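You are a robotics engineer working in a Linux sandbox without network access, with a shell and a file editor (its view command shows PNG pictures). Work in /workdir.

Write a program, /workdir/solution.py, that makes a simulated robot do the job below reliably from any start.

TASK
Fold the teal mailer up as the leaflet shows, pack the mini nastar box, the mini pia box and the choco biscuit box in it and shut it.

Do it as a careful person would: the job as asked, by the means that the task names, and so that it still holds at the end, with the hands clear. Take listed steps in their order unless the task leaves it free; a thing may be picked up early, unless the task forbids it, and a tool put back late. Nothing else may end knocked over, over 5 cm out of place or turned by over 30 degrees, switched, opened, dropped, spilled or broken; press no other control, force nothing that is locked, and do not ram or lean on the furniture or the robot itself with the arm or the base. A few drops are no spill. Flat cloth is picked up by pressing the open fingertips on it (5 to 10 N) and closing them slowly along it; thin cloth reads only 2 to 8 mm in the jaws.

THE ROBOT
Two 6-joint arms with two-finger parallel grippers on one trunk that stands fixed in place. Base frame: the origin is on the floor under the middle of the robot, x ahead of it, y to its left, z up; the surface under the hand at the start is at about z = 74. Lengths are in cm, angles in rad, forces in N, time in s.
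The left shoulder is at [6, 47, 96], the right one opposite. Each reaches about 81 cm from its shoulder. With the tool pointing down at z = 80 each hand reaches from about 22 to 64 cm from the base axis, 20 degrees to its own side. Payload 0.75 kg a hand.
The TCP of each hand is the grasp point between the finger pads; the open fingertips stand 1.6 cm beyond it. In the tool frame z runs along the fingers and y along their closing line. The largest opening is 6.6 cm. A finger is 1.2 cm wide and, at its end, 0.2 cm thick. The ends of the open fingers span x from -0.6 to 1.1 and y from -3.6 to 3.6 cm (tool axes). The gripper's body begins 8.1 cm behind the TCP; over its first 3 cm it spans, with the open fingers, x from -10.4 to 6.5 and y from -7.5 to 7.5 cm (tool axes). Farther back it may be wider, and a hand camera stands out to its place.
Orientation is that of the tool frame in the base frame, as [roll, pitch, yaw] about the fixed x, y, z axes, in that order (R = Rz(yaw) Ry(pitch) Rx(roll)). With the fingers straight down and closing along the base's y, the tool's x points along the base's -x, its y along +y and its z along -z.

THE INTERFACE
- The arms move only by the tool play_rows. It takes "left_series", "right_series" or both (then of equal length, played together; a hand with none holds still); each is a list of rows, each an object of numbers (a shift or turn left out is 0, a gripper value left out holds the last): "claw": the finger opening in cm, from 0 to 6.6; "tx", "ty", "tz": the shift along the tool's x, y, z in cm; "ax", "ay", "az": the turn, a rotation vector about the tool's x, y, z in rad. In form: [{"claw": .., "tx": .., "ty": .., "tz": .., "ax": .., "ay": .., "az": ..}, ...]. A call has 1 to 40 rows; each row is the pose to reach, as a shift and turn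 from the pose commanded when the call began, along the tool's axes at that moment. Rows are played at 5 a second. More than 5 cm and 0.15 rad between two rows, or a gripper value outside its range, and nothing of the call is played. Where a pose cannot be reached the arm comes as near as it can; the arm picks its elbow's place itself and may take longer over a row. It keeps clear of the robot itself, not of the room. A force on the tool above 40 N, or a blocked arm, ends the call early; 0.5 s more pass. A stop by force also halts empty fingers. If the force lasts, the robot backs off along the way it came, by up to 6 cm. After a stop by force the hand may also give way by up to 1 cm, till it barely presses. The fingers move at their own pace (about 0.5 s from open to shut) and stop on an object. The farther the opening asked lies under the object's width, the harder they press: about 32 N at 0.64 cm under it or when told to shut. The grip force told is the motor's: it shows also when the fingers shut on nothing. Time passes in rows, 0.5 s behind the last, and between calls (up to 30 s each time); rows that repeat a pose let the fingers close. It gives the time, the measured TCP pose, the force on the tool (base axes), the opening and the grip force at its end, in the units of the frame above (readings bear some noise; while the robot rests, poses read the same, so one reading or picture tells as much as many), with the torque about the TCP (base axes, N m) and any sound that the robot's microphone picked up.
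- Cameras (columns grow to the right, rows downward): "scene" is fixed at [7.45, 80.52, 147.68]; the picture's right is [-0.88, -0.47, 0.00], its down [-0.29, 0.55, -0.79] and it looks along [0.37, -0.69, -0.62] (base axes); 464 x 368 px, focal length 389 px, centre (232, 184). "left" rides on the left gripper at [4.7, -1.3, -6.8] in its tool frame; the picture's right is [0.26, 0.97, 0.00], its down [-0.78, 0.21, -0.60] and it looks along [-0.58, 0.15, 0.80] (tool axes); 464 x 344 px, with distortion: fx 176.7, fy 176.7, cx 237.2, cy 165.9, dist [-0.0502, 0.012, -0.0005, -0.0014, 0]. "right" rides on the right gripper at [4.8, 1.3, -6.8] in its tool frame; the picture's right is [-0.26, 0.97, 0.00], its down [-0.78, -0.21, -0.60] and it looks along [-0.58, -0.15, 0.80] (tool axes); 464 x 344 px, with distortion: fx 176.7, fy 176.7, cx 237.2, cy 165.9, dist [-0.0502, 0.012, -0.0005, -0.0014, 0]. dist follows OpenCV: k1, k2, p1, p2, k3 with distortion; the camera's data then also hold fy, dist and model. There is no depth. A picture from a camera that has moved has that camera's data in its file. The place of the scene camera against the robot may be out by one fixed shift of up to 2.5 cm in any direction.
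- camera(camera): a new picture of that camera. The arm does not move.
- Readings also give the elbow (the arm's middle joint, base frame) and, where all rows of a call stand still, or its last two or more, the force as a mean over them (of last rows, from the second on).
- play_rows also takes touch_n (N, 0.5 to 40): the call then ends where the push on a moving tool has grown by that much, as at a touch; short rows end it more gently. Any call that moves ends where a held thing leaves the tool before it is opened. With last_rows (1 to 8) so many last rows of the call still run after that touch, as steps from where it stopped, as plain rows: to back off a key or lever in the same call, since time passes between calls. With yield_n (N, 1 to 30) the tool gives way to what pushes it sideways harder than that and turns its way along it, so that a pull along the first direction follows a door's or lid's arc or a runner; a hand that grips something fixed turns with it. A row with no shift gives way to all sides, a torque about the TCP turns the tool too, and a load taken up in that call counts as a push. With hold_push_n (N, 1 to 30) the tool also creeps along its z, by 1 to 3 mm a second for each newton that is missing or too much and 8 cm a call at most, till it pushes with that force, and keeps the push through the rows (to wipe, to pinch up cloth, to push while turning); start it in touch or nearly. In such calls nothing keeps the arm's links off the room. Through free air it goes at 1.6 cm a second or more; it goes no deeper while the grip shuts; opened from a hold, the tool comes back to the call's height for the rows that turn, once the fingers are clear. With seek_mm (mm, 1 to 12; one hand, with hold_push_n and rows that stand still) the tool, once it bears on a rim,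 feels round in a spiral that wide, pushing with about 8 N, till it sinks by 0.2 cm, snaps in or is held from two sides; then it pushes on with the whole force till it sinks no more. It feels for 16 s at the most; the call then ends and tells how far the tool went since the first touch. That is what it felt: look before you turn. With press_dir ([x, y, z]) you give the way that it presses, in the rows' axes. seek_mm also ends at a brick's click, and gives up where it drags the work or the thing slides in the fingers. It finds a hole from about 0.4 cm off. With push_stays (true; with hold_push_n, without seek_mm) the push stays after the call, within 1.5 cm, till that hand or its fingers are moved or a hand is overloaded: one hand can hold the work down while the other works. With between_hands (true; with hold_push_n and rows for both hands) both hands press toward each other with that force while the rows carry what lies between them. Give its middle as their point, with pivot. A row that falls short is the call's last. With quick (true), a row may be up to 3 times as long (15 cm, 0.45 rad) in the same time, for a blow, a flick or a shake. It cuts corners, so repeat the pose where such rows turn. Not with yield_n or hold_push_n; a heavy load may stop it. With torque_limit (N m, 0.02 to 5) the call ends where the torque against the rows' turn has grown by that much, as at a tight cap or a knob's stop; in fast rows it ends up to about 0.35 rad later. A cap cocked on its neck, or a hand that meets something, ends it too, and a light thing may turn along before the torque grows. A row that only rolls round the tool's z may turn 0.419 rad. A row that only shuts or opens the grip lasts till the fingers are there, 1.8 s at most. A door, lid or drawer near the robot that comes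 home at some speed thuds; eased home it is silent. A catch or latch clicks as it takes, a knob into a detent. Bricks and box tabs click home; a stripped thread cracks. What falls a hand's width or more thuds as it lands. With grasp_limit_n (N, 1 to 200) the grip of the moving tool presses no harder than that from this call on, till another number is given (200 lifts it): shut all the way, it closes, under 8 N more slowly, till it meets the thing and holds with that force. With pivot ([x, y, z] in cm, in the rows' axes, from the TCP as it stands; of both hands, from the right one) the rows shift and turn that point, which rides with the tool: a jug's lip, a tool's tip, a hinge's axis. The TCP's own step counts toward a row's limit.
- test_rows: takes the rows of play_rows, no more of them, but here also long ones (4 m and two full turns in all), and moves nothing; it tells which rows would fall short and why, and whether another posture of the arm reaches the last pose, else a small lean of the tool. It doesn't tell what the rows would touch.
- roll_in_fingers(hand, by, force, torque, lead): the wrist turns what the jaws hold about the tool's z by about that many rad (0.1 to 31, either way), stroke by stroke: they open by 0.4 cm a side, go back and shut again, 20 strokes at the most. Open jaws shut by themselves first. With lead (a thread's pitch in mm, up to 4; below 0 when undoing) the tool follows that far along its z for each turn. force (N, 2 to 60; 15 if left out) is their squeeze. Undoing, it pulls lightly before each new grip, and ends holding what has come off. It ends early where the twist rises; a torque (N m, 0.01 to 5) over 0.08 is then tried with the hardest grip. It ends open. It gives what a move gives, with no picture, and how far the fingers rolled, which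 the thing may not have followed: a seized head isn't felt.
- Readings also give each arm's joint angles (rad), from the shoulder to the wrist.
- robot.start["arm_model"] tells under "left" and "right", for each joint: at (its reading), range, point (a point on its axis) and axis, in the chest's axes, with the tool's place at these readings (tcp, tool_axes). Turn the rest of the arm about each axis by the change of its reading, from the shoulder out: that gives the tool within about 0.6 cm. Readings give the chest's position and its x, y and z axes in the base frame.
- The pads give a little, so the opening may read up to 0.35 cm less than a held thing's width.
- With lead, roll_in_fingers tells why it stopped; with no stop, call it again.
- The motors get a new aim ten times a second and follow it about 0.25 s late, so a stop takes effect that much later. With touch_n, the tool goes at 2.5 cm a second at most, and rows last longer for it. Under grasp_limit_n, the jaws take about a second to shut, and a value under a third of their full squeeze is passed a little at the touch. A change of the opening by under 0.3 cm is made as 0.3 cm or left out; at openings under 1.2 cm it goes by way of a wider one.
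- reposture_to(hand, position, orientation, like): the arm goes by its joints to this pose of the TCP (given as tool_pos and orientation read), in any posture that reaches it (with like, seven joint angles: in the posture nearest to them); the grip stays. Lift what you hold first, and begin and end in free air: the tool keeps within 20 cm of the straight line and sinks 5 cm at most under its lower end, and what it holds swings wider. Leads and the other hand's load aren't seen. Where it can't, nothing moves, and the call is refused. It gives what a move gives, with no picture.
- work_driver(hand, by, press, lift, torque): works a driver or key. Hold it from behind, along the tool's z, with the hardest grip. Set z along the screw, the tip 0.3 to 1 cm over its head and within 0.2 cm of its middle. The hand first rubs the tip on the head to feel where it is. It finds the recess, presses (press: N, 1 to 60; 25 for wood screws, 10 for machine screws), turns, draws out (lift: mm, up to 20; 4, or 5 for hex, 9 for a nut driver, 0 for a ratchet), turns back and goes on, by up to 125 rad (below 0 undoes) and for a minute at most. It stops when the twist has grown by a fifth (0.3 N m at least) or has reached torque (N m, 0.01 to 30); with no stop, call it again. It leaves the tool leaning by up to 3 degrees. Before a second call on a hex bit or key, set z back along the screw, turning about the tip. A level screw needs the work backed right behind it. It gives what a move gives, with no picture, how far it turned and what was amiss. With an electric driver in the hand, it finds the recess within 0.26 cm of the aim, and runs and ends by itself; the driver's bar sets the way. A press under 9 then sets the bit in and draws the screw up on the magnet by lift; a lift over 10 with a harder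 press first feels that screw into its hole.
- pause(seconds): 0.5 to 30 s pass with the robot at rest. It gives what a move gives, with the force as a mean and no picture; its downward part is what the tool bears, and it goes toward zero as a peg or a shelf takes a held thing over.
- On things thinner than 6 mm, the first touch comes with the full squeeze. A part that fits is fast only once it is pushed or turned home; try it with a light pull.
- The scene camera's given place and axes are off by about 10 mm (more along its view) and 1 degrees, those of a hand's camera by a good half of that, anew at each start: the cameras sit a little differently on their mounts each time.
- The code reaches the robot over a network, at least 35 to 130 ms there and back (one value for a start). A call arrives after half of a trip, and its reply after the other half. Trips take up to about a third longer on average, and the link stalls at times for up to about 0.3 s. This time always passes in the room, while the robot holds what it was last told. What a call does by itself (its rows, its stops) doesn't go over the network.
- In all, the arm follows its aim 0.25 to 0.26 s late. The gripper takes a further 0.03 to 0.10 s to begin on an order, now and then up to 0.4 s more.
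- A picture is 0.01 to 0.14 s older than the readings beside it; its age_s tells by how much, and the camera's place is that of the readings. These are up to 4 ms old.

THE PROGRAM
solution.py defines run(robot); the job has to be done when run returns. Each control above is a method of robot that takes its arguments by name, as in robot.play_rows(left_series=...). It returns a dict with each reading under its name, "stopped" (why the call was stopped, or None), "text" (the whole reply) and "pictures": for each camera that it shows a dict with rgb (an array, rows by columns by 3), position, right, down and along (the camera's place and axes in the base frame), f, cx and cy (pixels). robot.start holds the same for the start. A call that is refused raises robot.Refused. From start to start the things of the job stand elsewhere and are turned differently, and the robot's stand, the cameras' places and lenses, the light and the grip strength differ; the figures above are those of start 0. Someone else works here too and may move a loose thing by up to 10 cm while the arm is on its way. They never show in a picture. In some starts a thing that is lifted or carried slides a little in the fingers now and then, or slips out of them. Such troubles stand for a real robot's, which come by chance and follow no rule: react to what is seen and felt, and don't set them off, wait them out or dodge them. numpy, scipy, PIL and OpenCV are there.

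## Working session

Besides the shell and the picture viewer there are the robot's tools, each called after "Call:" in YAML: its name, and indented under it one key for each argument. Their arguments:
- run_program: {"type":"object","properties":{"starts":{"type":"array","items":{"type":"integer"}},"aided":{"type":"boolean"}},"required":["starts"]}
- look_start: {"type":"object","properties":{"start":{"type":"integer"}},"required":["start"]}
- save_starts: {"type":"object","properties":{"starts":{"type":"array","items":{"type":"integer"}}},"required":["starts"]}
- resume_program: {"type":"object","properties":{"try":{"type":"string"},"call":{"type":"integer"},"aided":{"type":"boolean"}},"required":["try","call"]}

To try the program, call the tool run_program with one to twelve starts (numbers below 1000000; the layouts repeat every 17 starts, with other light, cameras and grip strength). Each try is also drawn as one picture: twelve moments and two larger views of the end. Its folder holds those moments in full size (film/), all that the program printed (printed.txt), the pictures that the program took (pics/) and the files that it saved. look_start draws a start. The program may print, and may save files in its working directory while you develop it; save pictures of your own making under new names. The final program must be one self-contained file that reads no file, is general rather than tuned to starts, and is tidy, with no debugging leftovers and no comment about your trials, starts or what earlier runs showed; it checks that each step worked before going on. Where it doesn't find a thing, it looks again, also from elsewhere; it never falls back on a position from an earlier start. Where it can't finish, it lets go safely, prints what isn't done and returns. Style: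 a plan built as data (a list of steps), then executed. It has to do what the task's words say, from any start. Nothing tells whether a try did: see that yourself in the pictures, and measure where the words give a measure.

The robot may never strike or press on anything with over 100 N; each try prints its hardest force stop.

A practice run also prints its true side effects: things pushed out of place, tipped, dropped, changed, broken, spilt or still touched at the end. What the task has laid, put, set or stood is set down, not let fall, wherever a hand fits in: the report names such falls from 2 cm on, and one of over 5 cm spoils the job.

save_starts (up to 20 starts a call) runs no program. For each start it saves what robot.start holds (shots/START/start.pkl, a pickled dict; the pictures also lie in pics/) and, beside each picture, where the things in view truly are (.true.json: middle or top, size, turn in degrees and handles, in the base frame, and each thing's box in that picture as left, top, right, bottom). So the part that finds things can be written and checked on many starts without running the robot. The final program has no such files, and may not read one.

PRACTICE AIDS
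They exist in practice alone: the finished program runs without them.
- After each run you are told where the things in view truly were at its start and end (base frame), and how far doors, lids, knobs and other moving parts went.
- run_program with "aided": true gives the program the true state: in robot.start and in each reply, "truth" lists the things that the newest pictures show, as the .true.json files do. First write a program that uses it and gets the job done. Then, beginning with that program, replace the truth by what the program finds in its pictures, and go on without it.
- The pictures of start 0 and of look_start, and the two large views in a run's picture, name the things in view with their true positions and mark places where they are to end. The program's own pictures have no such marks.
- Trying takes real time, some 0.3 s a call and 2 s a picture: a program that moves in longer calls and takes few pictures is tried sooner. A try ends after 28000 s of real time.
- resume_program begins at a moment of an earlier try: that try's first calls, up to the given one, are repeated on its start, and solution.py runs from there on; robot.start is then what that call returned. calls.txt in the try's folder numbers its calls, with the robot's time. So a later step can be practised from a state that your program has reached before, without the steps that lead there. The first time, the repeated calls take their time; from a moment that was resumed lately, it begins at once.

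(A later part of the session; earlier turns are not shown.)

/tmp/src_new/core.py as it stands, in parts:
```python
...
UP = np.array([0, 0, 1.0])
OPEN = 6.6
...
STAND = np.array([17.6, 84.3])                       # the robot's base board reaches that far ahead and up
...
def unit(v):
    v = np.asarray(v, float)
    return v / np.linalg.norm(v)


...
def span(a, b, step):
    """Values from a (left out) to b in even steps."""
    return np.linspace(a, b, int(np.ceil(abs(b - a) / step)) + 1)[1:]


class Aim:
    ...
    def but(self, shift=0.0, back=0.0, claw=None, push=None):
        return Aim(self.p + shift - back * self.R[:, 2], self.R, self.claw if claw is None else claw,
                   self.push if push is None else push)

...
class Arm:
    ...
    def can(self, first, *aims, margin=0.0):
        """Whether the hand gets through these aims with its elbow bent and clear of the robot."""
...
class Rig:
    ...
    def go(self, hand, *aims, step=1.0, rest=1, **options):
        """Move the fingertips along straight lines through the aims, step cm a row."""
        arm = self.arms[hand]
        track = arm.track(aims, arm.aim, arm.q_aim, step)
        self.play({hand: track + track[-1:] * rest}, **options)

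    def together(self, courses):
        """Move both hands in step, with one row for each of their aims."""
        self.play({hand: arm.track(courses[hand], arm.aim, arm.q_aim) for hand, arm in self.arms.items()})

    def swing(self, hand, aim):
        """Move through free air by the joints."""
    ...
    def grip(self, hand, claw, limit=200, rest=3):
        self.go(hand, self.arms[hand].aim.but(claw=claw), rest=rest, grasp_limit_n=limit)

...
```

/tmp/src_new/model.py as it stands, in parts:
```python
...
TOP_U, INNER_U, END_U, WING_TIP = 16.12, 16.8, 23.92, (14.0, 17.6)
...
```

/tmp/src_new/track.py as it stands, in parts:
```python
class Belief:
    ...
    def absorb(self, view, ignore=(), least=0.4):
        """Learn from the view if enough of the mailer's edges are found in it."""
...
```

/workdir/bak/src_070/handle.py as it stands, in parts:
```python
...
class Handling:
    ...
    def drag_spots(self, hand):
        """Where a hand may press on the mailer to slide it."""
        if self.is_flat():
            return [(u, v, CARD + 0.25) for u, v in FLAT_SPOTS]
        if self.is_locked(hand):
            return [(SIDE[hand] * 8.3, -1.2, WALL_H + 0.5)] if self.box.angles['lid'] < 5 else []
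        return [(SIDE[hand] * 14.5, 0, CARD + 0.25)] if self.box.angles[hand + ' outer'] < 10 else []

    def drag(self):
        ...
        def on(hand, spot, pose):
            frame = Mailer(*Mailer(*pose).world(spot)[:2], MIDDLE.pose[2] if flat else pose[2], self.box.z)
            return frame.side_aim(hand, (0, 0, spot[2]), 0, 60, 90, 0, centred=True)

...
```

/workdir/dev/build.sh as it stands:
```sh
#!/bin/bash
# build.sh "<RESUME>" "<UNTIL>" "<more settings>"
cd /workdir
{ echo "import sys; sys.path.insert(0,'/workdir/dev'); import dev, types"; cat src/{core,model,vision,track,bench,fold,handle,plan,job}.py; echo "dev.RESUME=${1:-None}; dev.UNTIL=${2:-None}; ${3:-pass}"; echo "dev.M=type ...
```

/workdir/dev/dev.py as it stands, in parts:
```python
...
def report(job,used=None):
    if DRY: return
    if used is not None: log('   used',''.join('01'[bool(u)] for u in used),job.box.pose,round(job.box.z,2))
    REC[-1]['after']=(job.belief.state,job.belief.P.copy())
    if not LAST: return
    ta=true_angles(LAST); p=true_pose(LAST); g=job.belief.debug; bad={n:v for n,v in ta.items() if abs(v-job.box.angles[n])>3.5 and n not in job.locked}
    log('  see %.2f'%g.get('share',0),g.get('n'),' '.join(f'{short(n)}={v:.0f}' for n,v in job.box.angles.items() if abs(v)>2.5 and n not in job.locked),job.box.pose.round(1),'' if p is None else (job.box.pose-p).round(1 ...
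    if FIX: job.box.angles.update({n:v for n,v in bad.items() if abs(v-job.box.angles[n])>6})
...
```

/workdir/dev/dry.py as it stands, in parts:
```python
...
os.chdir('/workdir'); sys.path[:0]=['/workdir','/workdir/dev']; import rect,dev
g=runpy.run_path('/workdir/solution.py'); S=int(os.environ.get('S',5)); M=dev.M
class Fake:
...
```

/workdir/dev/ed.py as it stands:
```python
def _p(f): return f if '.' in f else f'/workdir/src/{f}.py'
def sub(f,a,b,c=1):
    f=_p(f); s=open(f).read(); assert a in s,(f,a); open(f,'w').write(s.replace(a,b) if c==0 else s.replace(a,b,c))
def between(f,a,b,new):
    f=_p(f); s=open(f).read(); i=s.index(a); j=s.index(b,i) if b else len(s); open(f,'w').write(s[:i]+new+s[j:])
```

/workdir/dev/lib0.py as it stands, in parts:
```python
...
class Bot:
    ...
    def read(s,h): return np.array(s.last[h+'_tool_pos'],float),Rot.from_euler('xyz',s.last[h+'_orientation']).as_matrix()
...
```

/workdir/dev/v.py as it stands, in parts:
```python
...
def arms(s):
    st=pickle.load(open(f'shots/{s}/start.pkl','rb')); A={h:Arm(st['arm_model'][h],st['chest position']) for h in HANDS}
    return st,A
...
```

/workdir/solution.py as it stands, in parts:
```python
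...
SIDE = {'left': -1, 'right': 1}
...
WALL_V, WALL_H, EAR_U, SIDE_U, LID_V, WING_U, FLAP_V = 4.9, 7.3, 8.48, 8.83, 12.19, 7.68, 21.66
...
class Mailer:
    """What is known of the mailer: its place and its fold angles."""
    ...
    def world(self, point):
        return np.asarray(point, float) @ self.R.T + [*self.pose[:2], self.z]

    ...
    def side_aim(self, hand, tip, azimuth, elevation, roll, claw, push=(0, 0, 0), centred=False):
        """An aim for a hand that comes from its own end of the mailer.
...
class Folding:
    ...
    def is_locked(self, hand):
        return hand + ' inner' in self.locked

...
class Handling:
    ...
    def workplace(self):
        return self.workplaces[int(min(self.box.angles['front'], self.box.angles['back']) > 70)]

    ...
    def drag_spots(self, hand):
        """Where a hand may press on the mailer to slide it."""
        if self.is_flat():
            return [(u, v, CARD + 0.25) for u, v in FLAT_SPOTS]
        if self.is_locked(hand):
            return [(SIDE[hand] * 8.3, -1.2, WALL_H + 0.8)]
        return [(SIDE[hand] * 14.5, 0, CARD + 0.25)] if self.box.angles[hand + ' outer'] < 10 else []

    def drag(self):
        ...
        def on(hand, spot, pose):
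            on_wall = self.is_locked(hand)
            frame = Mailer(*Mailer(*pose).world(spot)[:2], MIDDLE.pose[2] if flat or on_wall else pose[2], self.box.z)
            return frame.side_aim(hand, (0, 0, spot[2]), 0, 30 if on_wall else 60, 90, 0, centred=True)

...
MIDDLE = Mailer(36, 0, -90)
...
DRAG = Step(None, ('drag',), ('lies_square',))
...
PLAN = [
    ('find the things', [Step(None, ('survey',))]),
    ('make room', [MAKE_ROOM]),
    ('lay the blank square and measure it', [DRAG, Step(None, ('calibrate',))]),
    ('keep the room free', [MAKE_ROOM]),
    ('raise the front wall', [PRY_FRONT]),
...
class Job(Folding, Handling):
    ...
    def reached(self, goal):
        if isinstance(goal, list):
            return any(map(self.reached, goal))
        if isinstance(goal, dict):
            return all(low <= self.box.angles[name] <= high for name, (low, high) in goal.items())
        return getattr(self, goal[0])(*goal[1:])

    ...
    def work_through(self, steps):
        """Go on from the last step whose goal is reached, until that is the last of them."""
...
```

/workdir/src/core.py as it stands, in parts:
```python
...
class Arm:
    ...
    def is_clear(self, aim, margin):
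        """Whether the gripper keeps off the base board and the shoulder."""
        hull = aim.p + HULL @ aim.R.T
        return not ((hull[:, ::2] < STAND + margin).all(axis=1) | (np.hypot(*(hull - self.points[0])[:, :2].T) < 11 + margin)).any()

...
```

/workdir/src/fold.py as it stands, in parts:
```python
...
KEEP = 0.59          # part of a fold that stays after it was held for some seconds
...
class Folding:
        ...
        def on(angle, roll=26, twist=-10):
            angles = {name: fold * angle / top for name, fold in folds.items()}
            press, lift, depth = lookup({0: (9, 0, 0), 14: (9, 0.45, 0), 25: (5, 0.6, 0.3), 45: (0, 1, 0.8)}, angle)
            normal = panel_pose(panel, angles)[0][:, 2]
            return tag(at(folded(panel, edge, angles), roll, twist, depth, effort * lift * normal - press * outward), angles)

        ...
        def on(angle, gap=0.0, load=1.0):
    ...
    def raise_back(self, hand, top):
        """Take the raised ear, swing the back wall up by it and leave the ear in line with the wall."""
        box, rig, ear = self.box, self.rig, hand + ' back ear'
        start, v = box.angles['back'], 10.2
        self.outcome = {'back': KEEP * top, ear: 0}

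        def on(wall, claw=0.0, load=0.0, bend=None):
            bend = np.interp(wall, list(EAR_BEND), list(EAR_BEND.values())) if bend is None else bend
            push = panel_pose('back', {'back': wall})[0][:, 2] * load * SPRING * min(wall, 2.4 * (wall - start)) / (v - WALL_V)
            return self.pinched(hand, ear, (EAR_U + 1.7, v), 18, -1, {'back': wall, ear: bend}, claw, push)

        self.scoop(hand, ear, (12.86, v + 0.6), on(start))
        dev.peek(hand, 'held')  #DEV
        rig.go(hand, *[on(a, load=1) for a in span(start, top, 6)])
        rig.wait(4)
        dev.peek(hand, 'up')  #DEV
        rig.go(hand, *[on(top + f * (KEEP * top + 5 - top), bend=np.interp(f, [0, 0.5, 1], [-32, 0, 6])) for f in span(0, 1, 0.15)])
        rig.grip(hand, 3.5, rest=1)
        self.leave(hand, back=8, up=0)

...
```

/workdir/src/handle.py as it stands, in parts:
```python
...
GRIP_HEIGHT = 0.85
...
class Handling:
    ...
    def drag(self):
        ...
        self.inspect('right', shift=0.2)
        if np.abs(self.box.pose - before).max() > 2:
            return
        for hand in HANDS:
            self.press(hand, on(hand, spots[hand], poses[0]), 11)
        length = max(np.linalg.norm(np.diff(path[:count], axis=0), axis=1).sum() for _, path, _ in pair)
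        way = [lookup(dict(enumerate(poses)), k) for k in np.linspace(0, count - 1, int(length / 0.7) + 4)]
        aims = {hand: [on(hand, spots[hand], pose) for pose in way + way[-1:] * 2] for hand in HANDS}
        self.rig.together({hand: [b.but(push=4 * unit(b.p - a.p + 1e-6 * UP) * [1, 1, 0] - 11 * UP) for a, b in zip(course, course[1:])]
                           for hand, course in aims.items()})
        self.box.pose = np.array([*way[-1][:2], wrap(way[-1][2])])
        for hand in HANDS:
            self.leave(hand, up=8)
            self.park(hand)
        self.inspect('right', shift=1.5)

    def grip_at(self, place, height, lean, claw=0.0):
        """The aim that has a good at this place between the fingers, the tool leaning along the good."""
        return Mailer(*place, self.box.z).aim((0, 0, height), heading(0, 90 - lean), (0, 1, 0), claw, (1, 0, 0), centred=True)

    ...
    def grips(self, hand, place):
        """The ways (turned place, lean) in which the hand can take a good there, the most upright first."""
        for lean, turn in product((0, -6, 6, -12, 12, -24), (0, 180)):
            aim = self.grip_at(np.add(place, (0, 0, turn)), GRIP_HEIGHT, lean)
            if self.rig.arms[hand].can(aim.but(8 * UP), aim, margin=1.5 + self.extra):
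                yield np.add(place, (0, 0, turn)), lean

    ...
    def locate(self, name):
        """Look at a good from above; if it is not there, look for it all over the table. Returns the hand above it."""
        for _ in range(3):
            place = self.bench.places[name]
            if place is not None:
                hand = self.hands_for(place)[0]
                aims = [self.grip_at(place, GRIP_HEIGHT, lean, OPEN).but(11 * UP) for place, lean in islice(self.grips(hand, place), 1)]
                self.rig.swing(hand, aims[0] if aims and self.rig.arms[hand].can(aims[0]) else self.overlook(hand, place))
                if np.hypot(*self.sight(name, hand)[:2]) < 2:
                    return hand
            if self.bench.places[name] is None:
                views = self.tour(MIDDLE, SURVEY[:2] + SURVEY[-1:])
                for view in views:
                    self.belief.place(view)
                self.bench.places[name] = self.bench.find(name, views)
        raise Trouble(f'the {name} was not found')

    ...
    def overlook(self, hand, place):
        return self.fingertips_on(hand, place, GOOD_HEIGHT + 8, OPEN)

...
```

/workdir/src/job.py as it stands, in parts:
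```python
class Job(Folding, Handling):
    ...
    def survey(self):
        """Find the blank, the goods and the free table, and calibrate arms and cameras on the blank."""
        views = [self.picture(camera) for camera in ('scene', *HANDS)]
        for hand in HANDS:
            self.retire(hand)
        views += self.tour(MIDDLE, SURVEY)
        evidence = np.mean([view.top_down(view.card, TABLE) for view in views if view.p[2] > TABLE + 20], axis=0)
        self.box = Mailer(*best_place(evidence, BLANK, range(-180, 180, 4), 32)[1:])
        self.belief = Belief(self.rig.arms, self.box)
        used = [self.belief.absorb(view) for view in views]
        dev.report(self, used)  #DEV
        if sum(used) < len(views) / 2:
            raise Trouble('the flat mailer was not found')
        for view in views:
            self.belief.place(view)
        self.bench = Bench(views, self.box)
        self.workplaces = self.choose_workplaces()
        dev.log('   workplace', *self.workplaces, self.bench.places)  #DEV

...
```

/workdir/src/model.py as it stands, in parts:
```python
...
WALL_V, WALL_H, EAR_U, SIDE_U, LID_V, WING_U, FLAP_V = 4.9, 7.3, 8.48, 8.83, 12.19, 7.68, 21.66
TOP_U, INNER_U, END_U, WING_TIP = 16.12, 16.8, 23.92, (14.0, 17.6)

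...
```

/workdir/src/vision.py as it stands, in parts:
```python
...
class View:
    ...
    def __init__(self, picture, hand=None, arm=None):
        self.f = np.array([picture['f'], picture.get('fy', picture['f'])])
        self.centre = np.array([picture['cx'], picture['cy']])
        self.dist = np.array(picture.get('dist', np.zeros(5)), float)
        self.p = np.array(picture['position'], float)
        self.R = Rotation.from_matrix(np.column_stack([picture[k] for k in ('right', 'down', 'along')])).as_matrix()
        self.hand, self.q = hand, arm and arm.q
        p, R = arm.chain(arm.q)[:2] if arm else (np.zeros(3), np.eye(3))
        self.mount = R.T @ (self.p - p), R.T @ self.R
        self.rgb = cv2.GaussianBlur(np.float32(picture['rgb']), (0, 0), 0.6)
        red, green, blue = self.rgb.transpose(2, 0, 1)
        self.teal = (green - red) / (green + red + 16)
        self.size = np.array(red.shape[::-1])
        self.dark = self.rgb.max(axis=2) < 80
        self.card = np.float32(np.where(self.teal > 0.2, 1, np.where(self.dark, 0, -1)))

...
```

Call:
resume_program:
  try: "071_start81"
  call: 856
  aided: true

```text
start 81: the program ran to its end; ended at 1978 s after 190 calls; force stops 0; side effects: none; picture: runs/073_start81/film.png
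truly, at the start (base frame, cm): teal mailer middle [26.4, -14.9, 74.1], turned -100.0 degrees; mini nastar box middle [35.5, 30.3, 74.8], turned 95.0 degrees; teal mailer inside top [26.8, -15.0, 74.3], turned -100.0 degrees; mini pia box middle [32.7, -45.2, 74.8], turned -31.0 degrees; choco biscuit box middle [45.5, -32.1, 74.8], turned -122.0 degrees; teal mailer left outer wall middle [28.5, -2.6, 74.1], turned to -0.0 degrees (shut 90.0, open 0.0); teal mailer left wall top middle [29.2, 1.4, 74.1], turned to 0.0 degrees (shut 90.0, open 0.0); teal mailer left inner wall middle [29.9, 5.2, 74.1], turned to 0.0 degrees (shut 90.0, open 0.0); teal mailer left back ear middle [36.5, -5.8, 74.1], turned to 0.0 degrees (shut 90.0, open 0.0); teal mailer left front ear middle [19.9, -2.9, 74.1], turned to -0.0 degrees (shut 90.0, open 0.0); teal mailer back wall middle [34.8, -16.4, 74.1], turned to -0.0 degrees (shut 90.0, open 0.0); teal mailer front wall middle [18.0, -13.4, 74.1], turned to -0.0 degrees (shut 90.0, open 0.0); teal mailer right back ear middle [32.8, -26.8, 74.1], turned to 0.0 degrees (shut 90.0, open 0.0); teal mailer left lid wing middle [44.7, -7.6, 74.1], turned to 0.0 degrees (shut 90.0, open 0.0); teal mailer right wall top middle [23.5, -31.1, 74.1], turned to 0.0 degrees (shut 90.0, open 0.0); teal mailer right inner wall middle [22.9, -35.0, 74.1], turned to 0.0 degrees (shut 90.0, open 0.0)
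truly, at the end (base frame, cm): teal mailer middle [28.9, -1.7, 74.1], turned -131.0 degrees; mini nastar box middle [29.2, -1.7, 75.1], turned 50.0 degrees; teal mailer inside top [29.2, -2.0, 74.3], turned -131.0 degrees; mini pia box middle [29.2, -1.7, 76.7], turned 48.0 degrees; choco biscuit box middle [29.1, -2.0, 78.3], turned -132.0 degrees; teal mailer left lid wing middle [35.2, 2.6, 86.0], turned to 95.7 degrees (shut 90.0, open 0.0); teal mailer right lid wing middle [25.5, -8.7, 86.0], turned to 95.2 degrees (shut 90.0, open 0.0); teal mailer left wall top middle [34.4, 4.8, 81.4], turned to 92.2 degrees (shut 90.0, open 0.0); teal mailer right wall top middle [23.3, -8.2, 81.4], turned to 93.6 degrees (shut 90.0, open 0.0); teal mailer left outer wall middle [34.6, 5.0, 77.8], turned to 89.7 degrees (shut 90.0, open 0.0); teal mailer right outer wall middle [23.1, -8.4, 77.8], turned to 89.6 degrees (shut 90.0, open 0.0); teal mailer left inner wall middle [34.2, 4.5, 77.9], turned to 87.2 degrees (shut 90.0, open 0.0); teal mailer right inner wall middle [23.6, -7.9, 77.8], turned to 85.8 degrees (shut 90.0, open 0.0); teal mailer tuck flap middle [29.8, -2.5, 91.3], turned to 80.0 degrees (shut 90.0, open 0.0); teal mailer lid middle [32.4, -4.7, 86.2], turned to 1.7 degrees (shut 90.0, open 0.0); leaflet middle [61.1, 29.6, 87.3], turned -81.0 degrees
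truly, parts that move: teal mailer left outer wall turns from 90 (shut) to 0 (open) degrees: -0 at the start, -0 to 90.1 on the way, 89.7 at the end; teal mailer left wall top turns from 90 (shut) to 0 (open) degrees: 0 at the start, 0 to 95.5 on the way, 92.2 at the end; teal mailer left inner wall turns from 90 (shut) to 0 (open) degrees: 0 at the start, 0 to 87.2 on the way, 87.2 at the end; teal mailer left back ear turns from 90 (shut) to 0 (open) degrees: 0 at the start, 0 to 90 on the way, 90 at the end; teal mailer left front ear turns from 90 (shut) to 0 (open) degrees: -0 at the start, -0 to 89.9 on the way, 89.9 at the end; teal mailer back wall turns from 90 (shut) to 0 (open) degrees: -0 at the start, -0 to 91.1 on the way, 90.5 at the end; teal mailer front wall turns from 90 (shut) to 0 (open) degrees: -0 at the start, -0 to 89.6 on the way, 89.6 at the end; teal mailer right back ear turns from 90 (shut) to 0 (open) degrees: 0 at the start, 0 to 0 on the way, 0 at the end
In the move drag, the hands cannot slide the mailer.
In the move tip_lid, the right hand cannot reach [ 31. -12.  91.].
In the move drag, the hands cannot slide the mailer.
In the move tip_lid, the right hand cannot reach [ 31. -12.  91.].
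In the move drag, the hands cannot slide the mailer.
In the move tip_lid, a hand came too near the robot.
In the move drag, the hands cannot slide the mailer.
In the move tip_lid, a hand came too near the robot.
In the move drag, the hands cannot slide the mailer.
In the move tip_lid, a hand came too near the robot.
In the move drag, the hands cannot slide the mailer.
In the move tip_lid, a hand came too near the robot.
In the move drag, the hands cannot slide the mailer.
In the move tip_lid, a hand came too near the robot.
In the move drag, the hands cannot slide the mailer.
In the move tip_lid, a hand came too near the robot.
Could not shut the lid: it did not work in 8 tries. Not done: shut the lid
```

```bash
cd /workdir && grep -v -E '^[0-9]+ [lr] ' runs/073_start81/log.txt | cut -c1-130 | head -48
```

```text
== shut the lid at 1699.5
- None drag 
   RECOVER the hands cannot slide the mailer
  see 0.84 334 lid=3 flap=78 lw=94 rw=101 [  31.     0.3 -138.2] [0.1 0.3 1. ] !rw=95
- right tip_lid 55 
  see 1.04 333 lid=3 flap=78 lw=94 rw=101 [  30.8    0.2 -138.5] [-0.1  0.2  0.6] !rw=95
   RECOVER the right hand cannot reach [ 31. -12.  91.]
  see 0.78 350 lid=3 flap=78 lw=94 rw=100 [  30.7   -0.  -138.1] [ 0.1  0.2 -0.1] !rw=95
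- None drag 1
   RECOVER the hands cannot slide the mailer
  see 0.78 345 lid=3 flap=79 lw=95 rw=100 [  30.7    0.1 -137.2] [0.1 0.3 0.8] !rw=95
- right tip_lid 55 1
  see 0.91 340 lid=3 flap=78 lw=95 rw=100 [  30.7    0.  -136.5] [0.1 0.3 1.4] !rw=95
   RECOVER the right hand cannot reach [ 31. -12.  91.]
  see 0.83 330 lid=4 flap=78 lw=94 rw=101 [  30.2   -0.3 -136.8] [-0.2  0.1  0.1] !rw=95
- None drag 2
   RECOVER the hands cannot slide the mailer
  see 0.84 331 lid=3 flap=78 lw=94 rw=101 [  30.4   -0.1 -135.9] [0.  0.3 1. ] !rw=95
- right tip_lid 55 2
  see 0.97 331 lid=3 flap=78 lw=95 rw=101 [  30.3   -0.3 -135.4] [0.1 0.2 0.8] !rw=95
    ["right hand out of reach, approached as far as the arm can: row 6 (row 6: the arm would meet the robot's body; short by 0.6 c
   RECOVER a hand came too near the robot
  see 0.82 324 lid=3 flap=78 lw=94 rw=101 [  29.8   -0.5 -135.7] [-0.3  0.1  0.1] !rw=95
- None drag 3
   RECOVER the hands cannot slide the mailer
  see 0.79 342 lid=3 flap=79 lw=94 rw=100 [  30.1   -0.4 -134.8] [0.  0.2 1. ] !rw=95
- right tip_lid 55 3
  see 0.95 327 lid=3 flap=78 lw=95 rw=100 [  30.    -0.5 -134.3] [0.1 0.2 0.8] !rw=95
    ["right hand out of reach, approached as far as the arm can: row 6 (row 6: the arm would meet the robot's body; short by 0.5 c
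   RECOVER a hand came too near the robot
  see 0.84 326 lid=4 flap=78 lw=94 rw=101 [  29.6   -0.8 -134.6] [-0.2  0.   0.2] !rw=95
- None drag 3
   RECOVER the hands cannot slide the mailer
  see 0.77 344 lid=3 flap=78 lw=94 rw=101 [  30.    -0.5 -133.2] [0.2 0.3 1.5] !rw=95
- right tip_lid 55 3
  see 0.90 347 lid=3 flap=78 lw=95 rw=100 [  30.    -0.6 -133. ] [0.2 0.2 1.3] !rw=95
    ["right hand out of reach, approached as far as the arm can: row 6 (row 6: the arm would meet the robot's body; short by 0.5 c
   RECOVER a hand came too near the robot
  see 0.85 323 lid=4 flap=78 lw=94 rw=101 [  29.5   -0.9 -133.6] [-0.1  0.   0.2] !rw=95
- None drag 3
   RECOVER the hands cannot slide the mailer
  see 0.83 329 lid=3 flap=78 lw=94 rw=101 [  29.7   -0.7 -133. ] [0.1 0.2 0.8] !rw=95
- right tip_lid 55 3
  see 0.91 330 lid=3 flap=78 lw=94 rw=100 [  29.7   -0.9 -132.4] [0.1 0.2 0.7] !rw=95
    ["right hand out of reach, approached as far as the arm can: row 7 (row 7: the arm would meet the robot's body; short by 0.8 c
   RECOVER a hand came too near the robot
  see 0.82 325 lid=4 flap=78 lw=94 rw=101 [  29.2   -1.2 -133. ] [-0.2 -0.  -0.2] !rw=95
- None drag 3
```

```bash
cd /workdir && cat dev/exp.sh; cat > /tmp/x1.py <<'E'
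def experiment(job):
    home=job.workplace.copy()
    job.workplace[:]=[34.3,-4.1,-102]
    job.work_through([DRAG])
    job.work_through(PLAN[-1][1][:2])
    job.workplace[:]=home
    job.work_through(PLAN[-1][1])
E
dev/exp.sh 070_start81 'shut the lid' /tmp/x1.py; tail -12 solution.py
```

```text
#!/bin/bash
# exp.sh RUN_dir checkpoint file : solution.py that restores the checkpoint, settles and runs file's experiment(job)
cd /workdir; dev/build.sh None None "dev.PEEK=True; dev.DEC=1"
cat $3 >> solution.py
cat >> solution.py <<P

def run(robot):
    job = Job(robot); dev.restore('$1', '$2'); job.rig.wait(0.5)
    try: experiment(job)
    finally: dev.save()
P
def experiment(job):
    home=job.workplace.copy()
    job.workplace[:]=[34.3,-4.1,-102]
    job.work_through([DRAG])
    job.work_through(PLAN[-1][1][:2])
    job.workplace[:]=home
    job.work_through(PLAN[-1][1])

def run(robot):
    job = Job(robot); dev.restore('070_start81', 'shut the lid'); job.rig.wait(0.5)
    try: experiment(job)
    finally: dev.save()
```

Call:
resume_program:
  try: "070_start81"
  call: 709
  aided: true

```text
start 81: the program ran to its end; ended at 1762 s after 148 calls; force stops 0; side effects: none; picture: runs/074_start81/film.png
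truly, at the start (base frame, cm): teal mailer middle [26.4, -14.9, 74.1], turned -100.0 degrees; mini nastar box middle [35.5, 30.3, 74.8], turned 95.0 degrees; teal mailer inside top [26.8, -15.0, 74.3], turned -100.0 degrees; mini pia box middle [32.7, -45.2, 74.8], turned -31.0 degrees; choco biscuit box middle [45.5, -32.1, 74.8], turned -122.0 degrees; teal mailer left outer wall middle [28.5, -2.6, 74.1], turned to -0.0 degrees (shut 90.0, open 0.0); teal mailer left wall top middle [29.2, 1.4, 74.1], turned to 0.0 degrees (shut 90.0, open 0.0); teal mailer left inner wall middle [29.9, 5.2, 74.1], turned to 0.0 degrees (shut 90.0, open 0.0); teal mailer left back ear middle [36.5, -5.8, 74.1], turned to 0.0 degrees (shut 90.0, open 0.0); teal mailer left front ear middle [19.9, -2.9, 74.1], turned to -0.0 degrees (shut 90.0, open 0.0); teal mailer back wall middle [34.8, -16.4, 74.1], turned to -0.0 degrees (shut 90.0, open 0.0); teal mailer front wall middle [18.0, -13.4, 74.1], turned to -0.0 degrees (shut 90.0, open 0.0); teal mailer right back ear middle [32.8, -26.8, 74.1], turned to 0.0 degrees (shut 90.0, open 0.0); teal mailer left lid wing middle [44.7, -7.6, 74.1], turned to 0.0 degrees (shut 90.0, open 0.0); teal mailer right wall top middle [23.5, -31.1, 74.1], turned to 0.0 degrees (shut 90.0, open 0.0); teal mailer right inner wall middle [22.9, -35.0, 74.1], turned to 0.0 degrees (shut 90.0, open 0.0)
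truly, at the end (base frame, cm): teal mailer middle [37.5, -3.6, 74.1], turned -97.0 degrees; mini pia box middle [37.6, -3.4, 76.7], turned 81.0 degrees; choco biscuit box middle [37.6, -3.8, 78.3], turned -99.0 degrees; teal mailer right wall top middle [36.4, -12.0, 81.4], turned to 93.9 degrees (shut 90.0, open 0.0); teal mailer left wall top middle [38.6, 4.9, 81.4], turned to 94.7 degrees (shut 90.0, open 0.0); teal mailer right outer wall middle [36.4, -12.4, 77.8], turned to 89.6 degrees (shut 90.0, open 0.0); teal mailer right inner wall middle [36.5, -11.7, 77.8], turned to 85.5 degrees (shut 90.0, open 0.0); teal mailer right lid wing middle [36.8, -11.0, 78.6], turned to 95.4 degrees (shut 90.0, open 0.0); teal mailer left outer wall middle [38.6, 5.2, 77.8], turned to 89.7 degrees (shut 90.0, open 0.0); teal mailer left inner wall middle [38.5, 4.5, 77.8], turned to 84.8 degrees (shut 90.0, open 0.0); teal mailer left lid wing middle [38.7, 3.8, 78.6], turned to 95.6 degrees (shut 90.0, open 0.0); teal mailer lid middle [37.5, -3.6, 81.2], turned to 91.4 degrees (shut 90.0, open 0.0); teal mailer front wall middle [32.6, -3.0, 77.8], turned to 89.3 degrees (shut 90.0, open 0.0); teal mailer tuck flap middle [32.9, -3.0, 77.7], turned to 88.2 degrees (shut 90.0, open 0.0); teal mailer back wall middle [42.3, -4.2, 77.8], turned to 91.0 degrees (shut 90.0, open 0.0); leaflet middle [61.1, 29.6, 87.3], turned -81.0 degrees
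truly, parts that move: teal mailer left outer wall turns from 90 (shut) to 0 (open) degrees: -0 at the start, -0 to 90.1 on the way, 89.7 at the end; teal mailer left wall top turns from 90 (shut) to 0 (open) degrees: 0 at the start, 0 to 94.8 on the way, 94.7 at the end; teal mailer left inner wall turns from 90 (shut) to 0 (open) degrees: 0 at the start, 0 to 85.6 on the way, 84.8 at the end; teal mailer left back ear turns from 90 (shut) to 0 (open) degrees: 0 at the start, 0 to 89.4 on the way, 89.4 at the end; teal mailer left front ear turns from 90 (shut) to 0 (open) degrees: -0 at the start, -0 to 89.4 on the way, 89.4 at the end; teal mailer back wall turns from 90 (shut) to 0 (open) degrees: -0 at the start, -0 to 91.1 on the way, 91 at the end; teal mailer front wall turns from 90 (shut) to 0 (open) degrees: -0 at the start, -0 to 89.6 on the way, 89.3 at the end; teal mailer right back ear turns from 90 (shut) to 0 (open) degrees: 0 at the start, 0 to 0 on the way, 0 at the end
```

```bash
cd /workdir && grep -v -E '^[0-9]+ [lr] ' runs/074_start81/log.txt | cut -c1-130 | head -48
```

```text
- None drag 
  see 0.74 334 lid=-39 flap=81 lw=106 rw=101 [ 36.2  -4.  -91. ] [ 0.1  0.1 -0. ] !lw=96 !rw=95
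   drag {'left': (-8.3, -1.2, 8.1), 'right': (8.3, -1.2, 8.1)} 11 [  34.3   -4.1 -102. ]
  see 0.76 333 lid=-39 flap=81 lw=104 rw=101 [ 36.2  -4.  -91. ] [0.1 0.1 0. ] !lw=96 !rw=95
  see 0.86 368 lid=-39 flap=81 lw=103 rw=101 [ 35.9  -4.1 -90.1] [0.  0.2 0.1] !lw=96 !rw=95
- None drag 1
   drag {'left': (-8.3, -1.2, 8.1), 'right': (8.3, -1.2, 8.1)} 11 [  34.3   -4.1 -102. ]
  see 0.76 327 lid=-39 flap=81 lw=100 rw=101 [ 35.9  -4.2 -90.2] [0.  0.1 0. ] !lw=96 !rw=95
  see 0.87 363 lid=-38 flap=80 lw=96 rw=102 [ 36.3  -4.1 -88.8] [0.1 0.2 0.2] !rw=95
- None drag 2
   drag {'left': (-8.3, -1.2, 8.1), 'right': (8.3, -1.2, 8.1)} 11 [  34.3   -4.1 -102. ]
  see 0.78 325 lid=-38 flap=80 lw=95 rw=102 [ 36.3  -4.1 -88.9] [0.  0.1 0.2] !rw=95
  see 0.92 367 lid=-38 flap=80 lw=94 rw=102 [ 35.9  -4.3 -91.3] [ 0.1  0.2 -0.1] !rw=95
- None drag 3
   drag {'left': (-8.3, -1.2, 8.1), 'right': (8.3, -1.2, 8.1)} 11 [  34.3   -4.1 -102. ]
  see 0.83 324 lid=-38 flap=80 lw=94 rw=102 [ 35.9  -4.3 -91.2] [ 0.1  0.1 -0. ] !rw=95
  see 0.95 361 lid=-38 flap=80 lw=93 rw=102 [ 35.7  -4.8 -95. ] [0.1 0.2 0.3] !rw=95
- None drag 3
   drag {'left': (-8.3, -1.2, 8.1), 'right': (8.3, -1.2, 8.1)} 11 [  34.3   -4.1 -102. ]
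  see 0.82 324 lid=-38 flap=80 lw=93 rw=102 [ 35.7  -4.8 -95. ] [0.1 0.2 0.3] !rw=95
  see 0.89 334 lid=-38 flap=80 lw=93 rw=102 [ 34.8  -4.9 -99.3] [0.1 0.2 0.6] !rw=95
- None drag 3
   drag {'left': (-8.3, -1.2, 8.1), 'right': (8.3, -1.2, 8.1)} 11 [  34.3   -4.1 -102. ]
  see 0.81 323 lid=-37 flap=80 lw=93 rw=102 [ 34.8  -4.9 -99.3] [0.1 0.2 0.6] !rw=95
  see 0.90 335 lid=-37 flap=80 lw=93 rw=102 [ 34.7  -5.  -99.5] [0.1 0.1 0.2] !rw=95
- right tip_lid 55 
  see 0.92 334 lid=-38 flap=80 lw=94 rw=102 [ 34.8  -4.9 -99.4] [0.1 0.2 0.3] !rw=95
  peek r over back=91.1 flap=79.9 front=89.5 li=84.9 lo=89.7 lt=94.5 lw=95.8 lid=52.8 ri=84.7 ro=89.7 rt=94.7 rw=95.2 [ 34.6  -5.1
  see 0.91 320 lid=25 flap=77 lw=94 rw=101 [ 34.7  -5.1 -99.8] [ 0.1  0.  -0.1] !rw=95
- None drag 
  see 0.88 317 lid=25 flap=79 lw=94 rw=101 [ 34.7  -5.2 -99.6] [ 0.  -0.1  0. ] !rw=95
   drag {'left': (-8.3, -1.2, 8.1), 'right': (8.3, -1.2, 8.1)} 11 [ 35.7  -2.5 -90. ]
  see 0.90 311 lid=25 flap=79 lw=93 rw=100 [ 34.7  -5.  -99.6] [0.1 0.1 0. ] !rw=95
  see 0.99 325 lid=17 flap=75 lw=93 rw=100 [ 36.5  -3.3 -97.6] [-0.   0.1  0.3] !rw=96
- right tuck 
   lean 0.3
  peek r above back=90.2 flap=76.6 front=89.5 li=84.7 lo=89.6 lt=94.7 lw=95.7 lid=17.0 ri=85.5 ro=89.6 rt=94.0 rw=95.5 [ 36.5  -3.
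  peek r bent back=89.9 flap=113.6 front=89.5 li=84.7 lo=89.6 lt=94.7 lw=95.7 lid=28.2 ri=85.5 ro=89.6 rt=94.0 rw=95.4 [ 37.4  -3.
  peek r in back=91.0 flap=108.8 front=89.4 li=84.8 lo=89.7 lt=94.7 lw=95.7 lid=60.9 ri=85.5 ro=89.7 rt=93.9 rw=95.4 [ 37.9  -3.6 
  peek r down back=91.1 flap=88.1 front=89.3 li=84.8 lo=89.7 lt=94.7 lw=95.6 lid=91.5 ri=85.5 ro=89.6 rt=93.9 rw=95.4 [ 37.5  -3.7
  peek r pressed back=91.1 flap=88.1 front=89.3 li=84.8 lo=89.7 lt=94.7 lw=95.6 lid=91.5 ri=85.5 ro=89.6 rt=93.9 rw=95.4 [ 37.5  -
  see 0.84 239 lid=92 flap=87 lw=93 rw=100 [ 37.6  -3.5 -97.2] [ 0.1  0.1 -0.1] !rw=95
```

```bash
cd /workdir && cut -c1-100 runs/074_start81/log.txt | sed -n 8,24p; echo ...; awk '/lid=25 flap=79 lw=93/{f=1} f' runs/074_start81/log.txt | head -16 | cut -c1-100
```

```text
1471 l [-21.0 -3.0 15.0] e 0.02 -0.14 0.11 F 4 7 -3 w 6.61 
1471 r [21.0 -3.0 15.0] e -0.12 0.08 0.34 F -0 7 -4 w 6.58 
  see 0.76 333 lid=-39 flap=81 lw=104 rw=101 [ 36.2  -4.  -91. ] [0.1 0.1 0. ] !lw=96 !rw=95
1475 l [-8.3 -1.2 17.1] e -0.31 0.26 -0.39 F -5 -5 2 w 0.0 
1477 l [-8.3 -1.2 9.1] e 0.04 -0.12 0.04 F -5 -4 4 w 0.0 
1479 l [-8.3 -1.2 8.1] e 0.27 0.08 -0.02 F -2 -2 12 w 0.0 
1483 r [8.3 -1.2 17.1] e 0.19 -0.00 -0.30 F 5 -4 2 w 0.0 
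1485 r [8.3 -1.2 9.1] e -0.25 -0.06 -0.17 F 2 -5 4 w 0.0 
1487 r [8.3 -1.2 8.1] e -0.26 0.02 -0.08 F 0 -2 12 w 0.0 
1490 l [-8.2 -1.5 8.1] e 0.60 -0.53 -0.19 F 7 3 6 w 0.0 
1490 r [8.1 -4.7 8.1] e -0.28 -0.26 -0.10 F -7 2 2 w 0.0 
1492 l [-8.3 -1.2 16.1] e 0.27 -0.11 -0.18 F -0 -2 -5 w 0.0 
1495 l [-21.0 -3.0 15.0] e 0.08 0.08 0.01 F 3 8 -4 w 6.61 
1497 r [8.3 -1.2 16.1] e -0.08 -0.18 0.16 F 0 -1 -5 w 0.0 
1500 r [21.0 -3.0 15.0] e -0.03 -0.02 0.18 F -3 4 -3 w 6.58 
  see 0.86 368 lid=-39 flap=81 lw=103 rw=101 [ 35.9  -4.1 -90.1] [0.  0.2 0.1] !lw=96 !rw=95
- None drag 1
...
  see 0.90 311 lid=25 flap=79 lw=93 rw=100 [ 34.7  -5.  -99.6] [0.1 0.1 0. ] !rw=95
1703 l [-8.1 -1.2 17.1] e -0.18 -0.11 -0.19 F -5 -6 2 w 0.0 
1705 l [-8.1 -1.2 9.1] e -0.03 -0.11 -0.07 F -3 -6 4 w 0.0 
1708 l [-8.1 -1.2 8.1] e 0.22 0.16 -0.09 F -2 -4 12 w 0.0 
1711 r [8.5 -1.2 17.1] e 0.09 0.01 -0.28 F 4 -4 2 w 0.0 
1713 r [8.5 -1.2 9.1] e -0.14 0.07 -0.12 F 2 -3 4 w 0.0 
1715 r [8.5 -1.2 8.1] e -0.22 -0.00 -0.05 F 1 -2 13 w 0.0 
1718 l [-10.6 -2.0 8.1] e -0.86 -0.20 -1.69 F 3 7 -6 w 0.0 
1718 r [5.7 0.7 8.1] e 0.09 -0.05 -0.14 F 10 -4 15 w 0.0 
1720 l [-8.3 -1.2 16.1] e -0.18 0.38 -0.02 F -2 -2 -5 w 0.0 
1723 l [-21.0 -3.0 15.0] e 0.18 0.28 0.41 F 3 6 -3 w 6.61 
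1725 r [8.3 -1.2 16.1] e -0.01 -0.10 -0.00 F 0 -0 -5 w 0.0 
1728 r [21.0 -3.0 15.0] e -0.15 -0.18 0.17 F -2 5 -4 w 6.55 
  see 0.99 325 lid=17 flap=75 lw=93 rw=100 [ 36.5  -3.3 -97.6] [-0.   0.1  0.3] !rw=96
- right tuck 
   lean 0.3
```

```bash
cd /workdir && grep -l -E "drag \{.*8\.3, -1\.2" runs/0[4-7]*/log.txt; for f in $(grep -l -E "drag \{.*8\.3, -1\.2" runs/0[4-6]*/log.txt runs/070*/log.txt); do echo "# $f"; grep -v -E '^[0-9]+ [lr] ' $f | grep -A2 -E "drag \{.*8\.3, -1\.2" | sed -E 's/ !?[a-z]+=-?[0-9]+//g' | cut -c1-110; done | head -70
```

```text
runs/050_start28/log.txt
runs/052_start29/log.txt
runs/056_start30/log.txt
runs/058_start43/log.txt
runs/058_start48/log.txt
runs/058_start49/log.txt
runs/059_start70/log.txt
runs/061_start55/log.txt
runs/061_start57/log.txt
runs/070_start75/log.txt
runs/074_start81/log.txt
# runs/050_start28/log.txt
   drag {'left': (-8.3, -1.2, 7.8), 'right': (8.3, -1.2, 7.8)} 11 [  37.3   -6.  -100. ]
  see 0.67 339 [ 38.5  -1.3 -97.9] [0.2 0.4 0. ]
  see 0.68 343 [  37.5   -5.7 -101.2] [ 0.3  0.4 -1. ]
--
   drag {'left': (-8.3, -1.2, 7.8), 'right': (8.3, -1.2, 7.8)} 11 [  37.3   -6.  -100. ]
  see 0.90 358 [ 40.3  -3.  -77.7] [0.2 0.5 0.3]
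  see 0.88 333 [ 37.5  -5.9 -97.8] [0.2 0.5 0.2]
# runs/052_start29/log.txt
   drag {'left': (-8.3, -1.2, 7.8), 'right': (8.3, -1.2, 7.8)} 11 [ 37.3  -1.  -90. ]
  see 0.91 283 [  34.    -2.9 -107.1] [-0.3 -0.1 -0.8]
  see 0.80 279 [  36.6    0.1 -101.5] [-0.3 -0.  -0.6]
# runs/056_start30/log.txt
   drag {'left': (-8.3, -1.2, 7.8), 'right': (8.3, -1.2, 7.8)} 11 [ 36.  -3. -90.]
  see 0.90 210 [ 28.6   7.4 -88.4] [ 0.1  0.2 -0. ]
  see 0.73 333 [ 36.1  -2.8 -89.4] [ 0.2  0.1 -0.1]
# runs/058_start43/log.txt
   drag {'left': (-8.3, -1.2, 7.8), 'right': (8.3, -1.2, 7.8)} 11 [ 37.3  -1.  -90. ]
  see 0.84 321 [  35.6   -0.5 -104.5] [0.4 0.3 0.4]
  see 0.85 321 [ 37.1  -0.8 -90. ] [0.4 0.3 0.2]
# runs/058_start48/log.txt
   drag {'left': (-8.3, -1.2, 7.8), 'right': (8.3, -1.2, 7.8)} 11 [ 37.3  -1.  -90. ]
  see 0.81 320 [  35.5   -0.2 -104.5] [-0.   0.1 -0.2]
  see 0.80 331 [ 37.2  -0.7 -91.1] [ 0.   0.2 -0.1]
# runs/058_start49/log.txt
   drag {'left': (-8.3, -1.2, 7.8), 'right': (8.3, -1.2, 7.8)} 11 [ 37.3  -1.  -90. ]
  see 0.81 316 [  35.6    0.4 -100.7] [ 0.1 -0.4 -1.5]
  see 0.69 317 [ 37.   -0.4 -93.4] [ 0.2 -0.4 -2.4]
# runs/059_start70/log.txt
   drag {'left': (-8.3, -1.2, 7.8), 'right': (8.3, -1.2, 7.8)} 11 [ 35.  -3. -85.]
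  see 0.82 324 [ 32.8  -2.  -98. ] [-0.   0.2  0.8]
  see 0.82 325 [ 34.9  -2.4 -87.4] [-0.   0.3  0.6]
# runs/061_start55/log.txt
   drag {'left': (-8.3, -1.2, 7.8), 'right': (8.3, -1.2, 7.8)} 11 [ 37.3  -1.  -90. ]
  see 0.79 313 [  35.5   -0.4 -103.2] [-0.3 -0.   0. ]
  see 0.84 311 [ 37.2  -0.8 -90.7] [-0.3  0.   0.2]
# runs/061_start57/log.txt
   drag {'left': (-8.3, -1.2, 7.8), 'right': (8.3, -1.2, 7.8)} 11 [ 37.3  -1.  -90. ]
  see 0.77 314 [  34.4   -1.6 -102.1] [-0.2 -0.1 -0.1]
  see 0.79 315 [ 37.3  -0.7 -90.7] [-0.2 -0.   0.1]
# runs/070_start75/log.txt
   drag {'left': (-8.3, -1.2, 7.8), 'right': (8.3, -1.2, 7.8)} 11 [ 37.3  -1.  -90. ]
  see 0.79 325 [  36.    -1.4 -100.2] [-0.2  0.2  0. ]
  see 0.73 317 [ 37.4  -0.9 -89.8] [-0.3  0.2 -0. ]
```

```bash
cd /workdir && python3 - <<'E'
exec(open('dev/ed.py').read())
sub('handle','''            return [(SIDE[hand] * 8.3, -1.2, WALL_H + 0.8)]''','''            return [(SIDE[hand] * 8.3, -1.2, WALL_H + 0.5)] if self.box.angles['lid'] < 5 else []''')
sub('handle','''            on_wall = self.is_locked(hand)
            frame = Mailer(*Mailer(*pose).world(spot)[:2], MIDDLE.pose[2] if flat or on_wall else pose[2], self.box.z)
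            return frame.side_aim(hand, (0, 0, spot[2]), 0, 30 if on_wall else 60, 90, 0, centred=True)''','''            frame = Mailer(*Mailer(*pose).world(spot)[:2], MIDDLE.pose[2] if flat else pose[2], self.box.z)
            return frame.side_aim(hand, (0, 0, spot[2]), 0, 60, 90, 0, centred=True)''')
E
cat > dev/final.py <<'E'
"""builds the self-contained solution.py"""
import ast,re,sys
HEAD='''"""Fold the teal mailer up, pack the three small boxes in it and shut it.

PLAN lists the tasks. Each step of a task names a move, the hold of the other hand and a goal; after every move the
cameras measure the mailer's place and folds, and the move is repeated until its goal is reached.
Lengths are in cm, forces in N, and angles other than the joints' in degrees.
"""
'''
s=''.join(open(f'/workdir/src/{n}.py').read() for n in 'core model vision track bench fold handle plan job'.split())
s=''.join(l for l in s.splitlines(True) if '#DEV' not in l)
while True:
    calls=[n for n in ast.walk(ast.parse(s)) if isinstance(n,ast.Call) and getattr(n.func,'id','')=='tag']
    if not calls: break
    n=calls[0]; s=s.replace(ast.get_source_segment(s,n),ast.get_source_segment(s,n.args[0]),1)
s=HEAD+re.sub(r'\n{4,}','\n\n\n',s)
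assert 'dev' not in s
open(sys.argv[1] if len(sys.argv)>1 else '/workdir/solution.py','w').write(s)
T=ast.parse(s); names=[n.name for n in ast.walk(T) if isinstance(n,(ast.FunctionDef,ast.ClassDef))]+[t.id for n in T.body if isinstance(n,ast.Assign) for t in ast.walk(n.targets[0]) if isinstance(t,ast.Name)]+[a.asname or a.name for n in T.body if isinstance(n,(ast.Import,ast.ImportFrom)) for a in n.names]
print('unused',[n for n in set(names) if len(re.findall(r'\b'+n+r'\b',s))<2],'lines',s.count('\n'),'long',sum(len(l)>130 for l in s.split('\n')))
for f in ast.walk(T):
    if isinstance(f,ast.FunctionDef):
        st={n.id for n in ast.walk(f) if isinstance(n,ast.Name) and isinstance(n.ctx,ast.Store)}|{a.arg for a in f.args.args}; ld={n.id for n in ast.walk(f) if isinstance(n,ast.Name) and isinstance(n.ctx,ast.Load)}
        if st-ld-{'_','self'}: print(' ',f.name,st-ld-{'_','self'})
E
python3 dev/final.py; awk 'length>130{print FILENAME":"FNR": "length}' solution.py; grep -n "open(\|pickle\|truth" solution.py
```

```text
unused ['run', 'WING_TIP'] lines 1860 long 4
  play {'lines'}
  __init__ {'blue'}
  calibrate {'used'}
solution.py:167: 132
solution.py:1042: 132
solution.py:1377: 136
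solution.py:1425: 136
```

```bash
cd /workdir && python3 - <<'E'
exec(open('dev/ed.py').read())
sub('model',"TOP_U, INNER_U, END_U, WING_TIP = 16.12, 16.8, 23.92, (14.0, 17.6)","TOP_U, INNER_U, END_U = 16.12, 16.8, 23.92")
sub('vision',"red, green, blue = self.rgb.transpose(2, 0, 1)","red, green, _ = self.rgb.transpose(2, 0, 1)")
sub('job','''        used = [self.belief.absorb(view) for view in views]
        dev.report(self, used)  #DEV
        self.note_goods''','''        for view in views:
            self.belief.absorb(view)
        dev.report(self, [])  #DEV
        self.note_goods''')
sub('core','''        return not ((hull[:, ::2] < STAND + margin).all(axis=1) | (np.hypot(*(hull - self.points[0])[:, :2].T) < 11 + margin)).any()''','''        at_board = (hull[:, ::2] < STAND + margin).all(axis=1)
        at_shoulder = np.hypot(*(hull - self.points[0])[:, :2].T) < 11 + margin
        return not (at_board | at_shoulder).any()''')
sub('fold','''        rig.go(hand, *[on(top + f * (KEEP * top + 5 - top), bend=np.interp(f, [0, 0.5, 1], [-32, 0, 6])) for f in span(0, 1, 0.15)])''','''        rest = KEEP * top + 5
        rig.go(hand, *[on(top + f * (rest - top), bend=np.interp(f, [0, 0.5, 1], [-32, 0, 6])) for f in span(0, 1, 0.15)])''')
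sub('handle','''        self.rig.together({hand: [b.but(push=4 * unit(b.p - a.p + 1e-6 * UP) * [1, 1, 0] - 11 * UP) for a, b in zip(course, course[1:])]
                           for hand, course in aims.items()})''','''        self.rig.together({hand: [b.but(push=4 * unit(b.p - a.p + 1e-6 * UP) * [1, 1, 0] - 11 * UP)
                                  for a, b in zip(course, course[1:])] for hand, course in aims.items()})''')
sub('handle','''                aims = [self.grip_at(place, GRIP_HEIGHT, lean, OPEN).but(11 * UP) for place, lean in islice(self.grips(hand, place), 1)]
                self.rig.swing(hand, aims[0] if aims and self.rig.arms[hand].can(aims[0]) else self.overlook(hand, place))''','''                grip = next(self.grips(hand, place), None)
                aim = grip and self.grip_at(grip[0], GRIP_HEIGHT, grip[1], OPEN).but(11 * UP)
                self.rig.swing(hand, aim if aim and self.rig.arms[hand].can(aim) else self.overlook(hand, place))''')
E
python3 dev/final.py; rm -rf bak/src_075; cp -r src bak/src_075
```

```text
unused ['run'] lines 1865 long 0
  play {'lines'}
```

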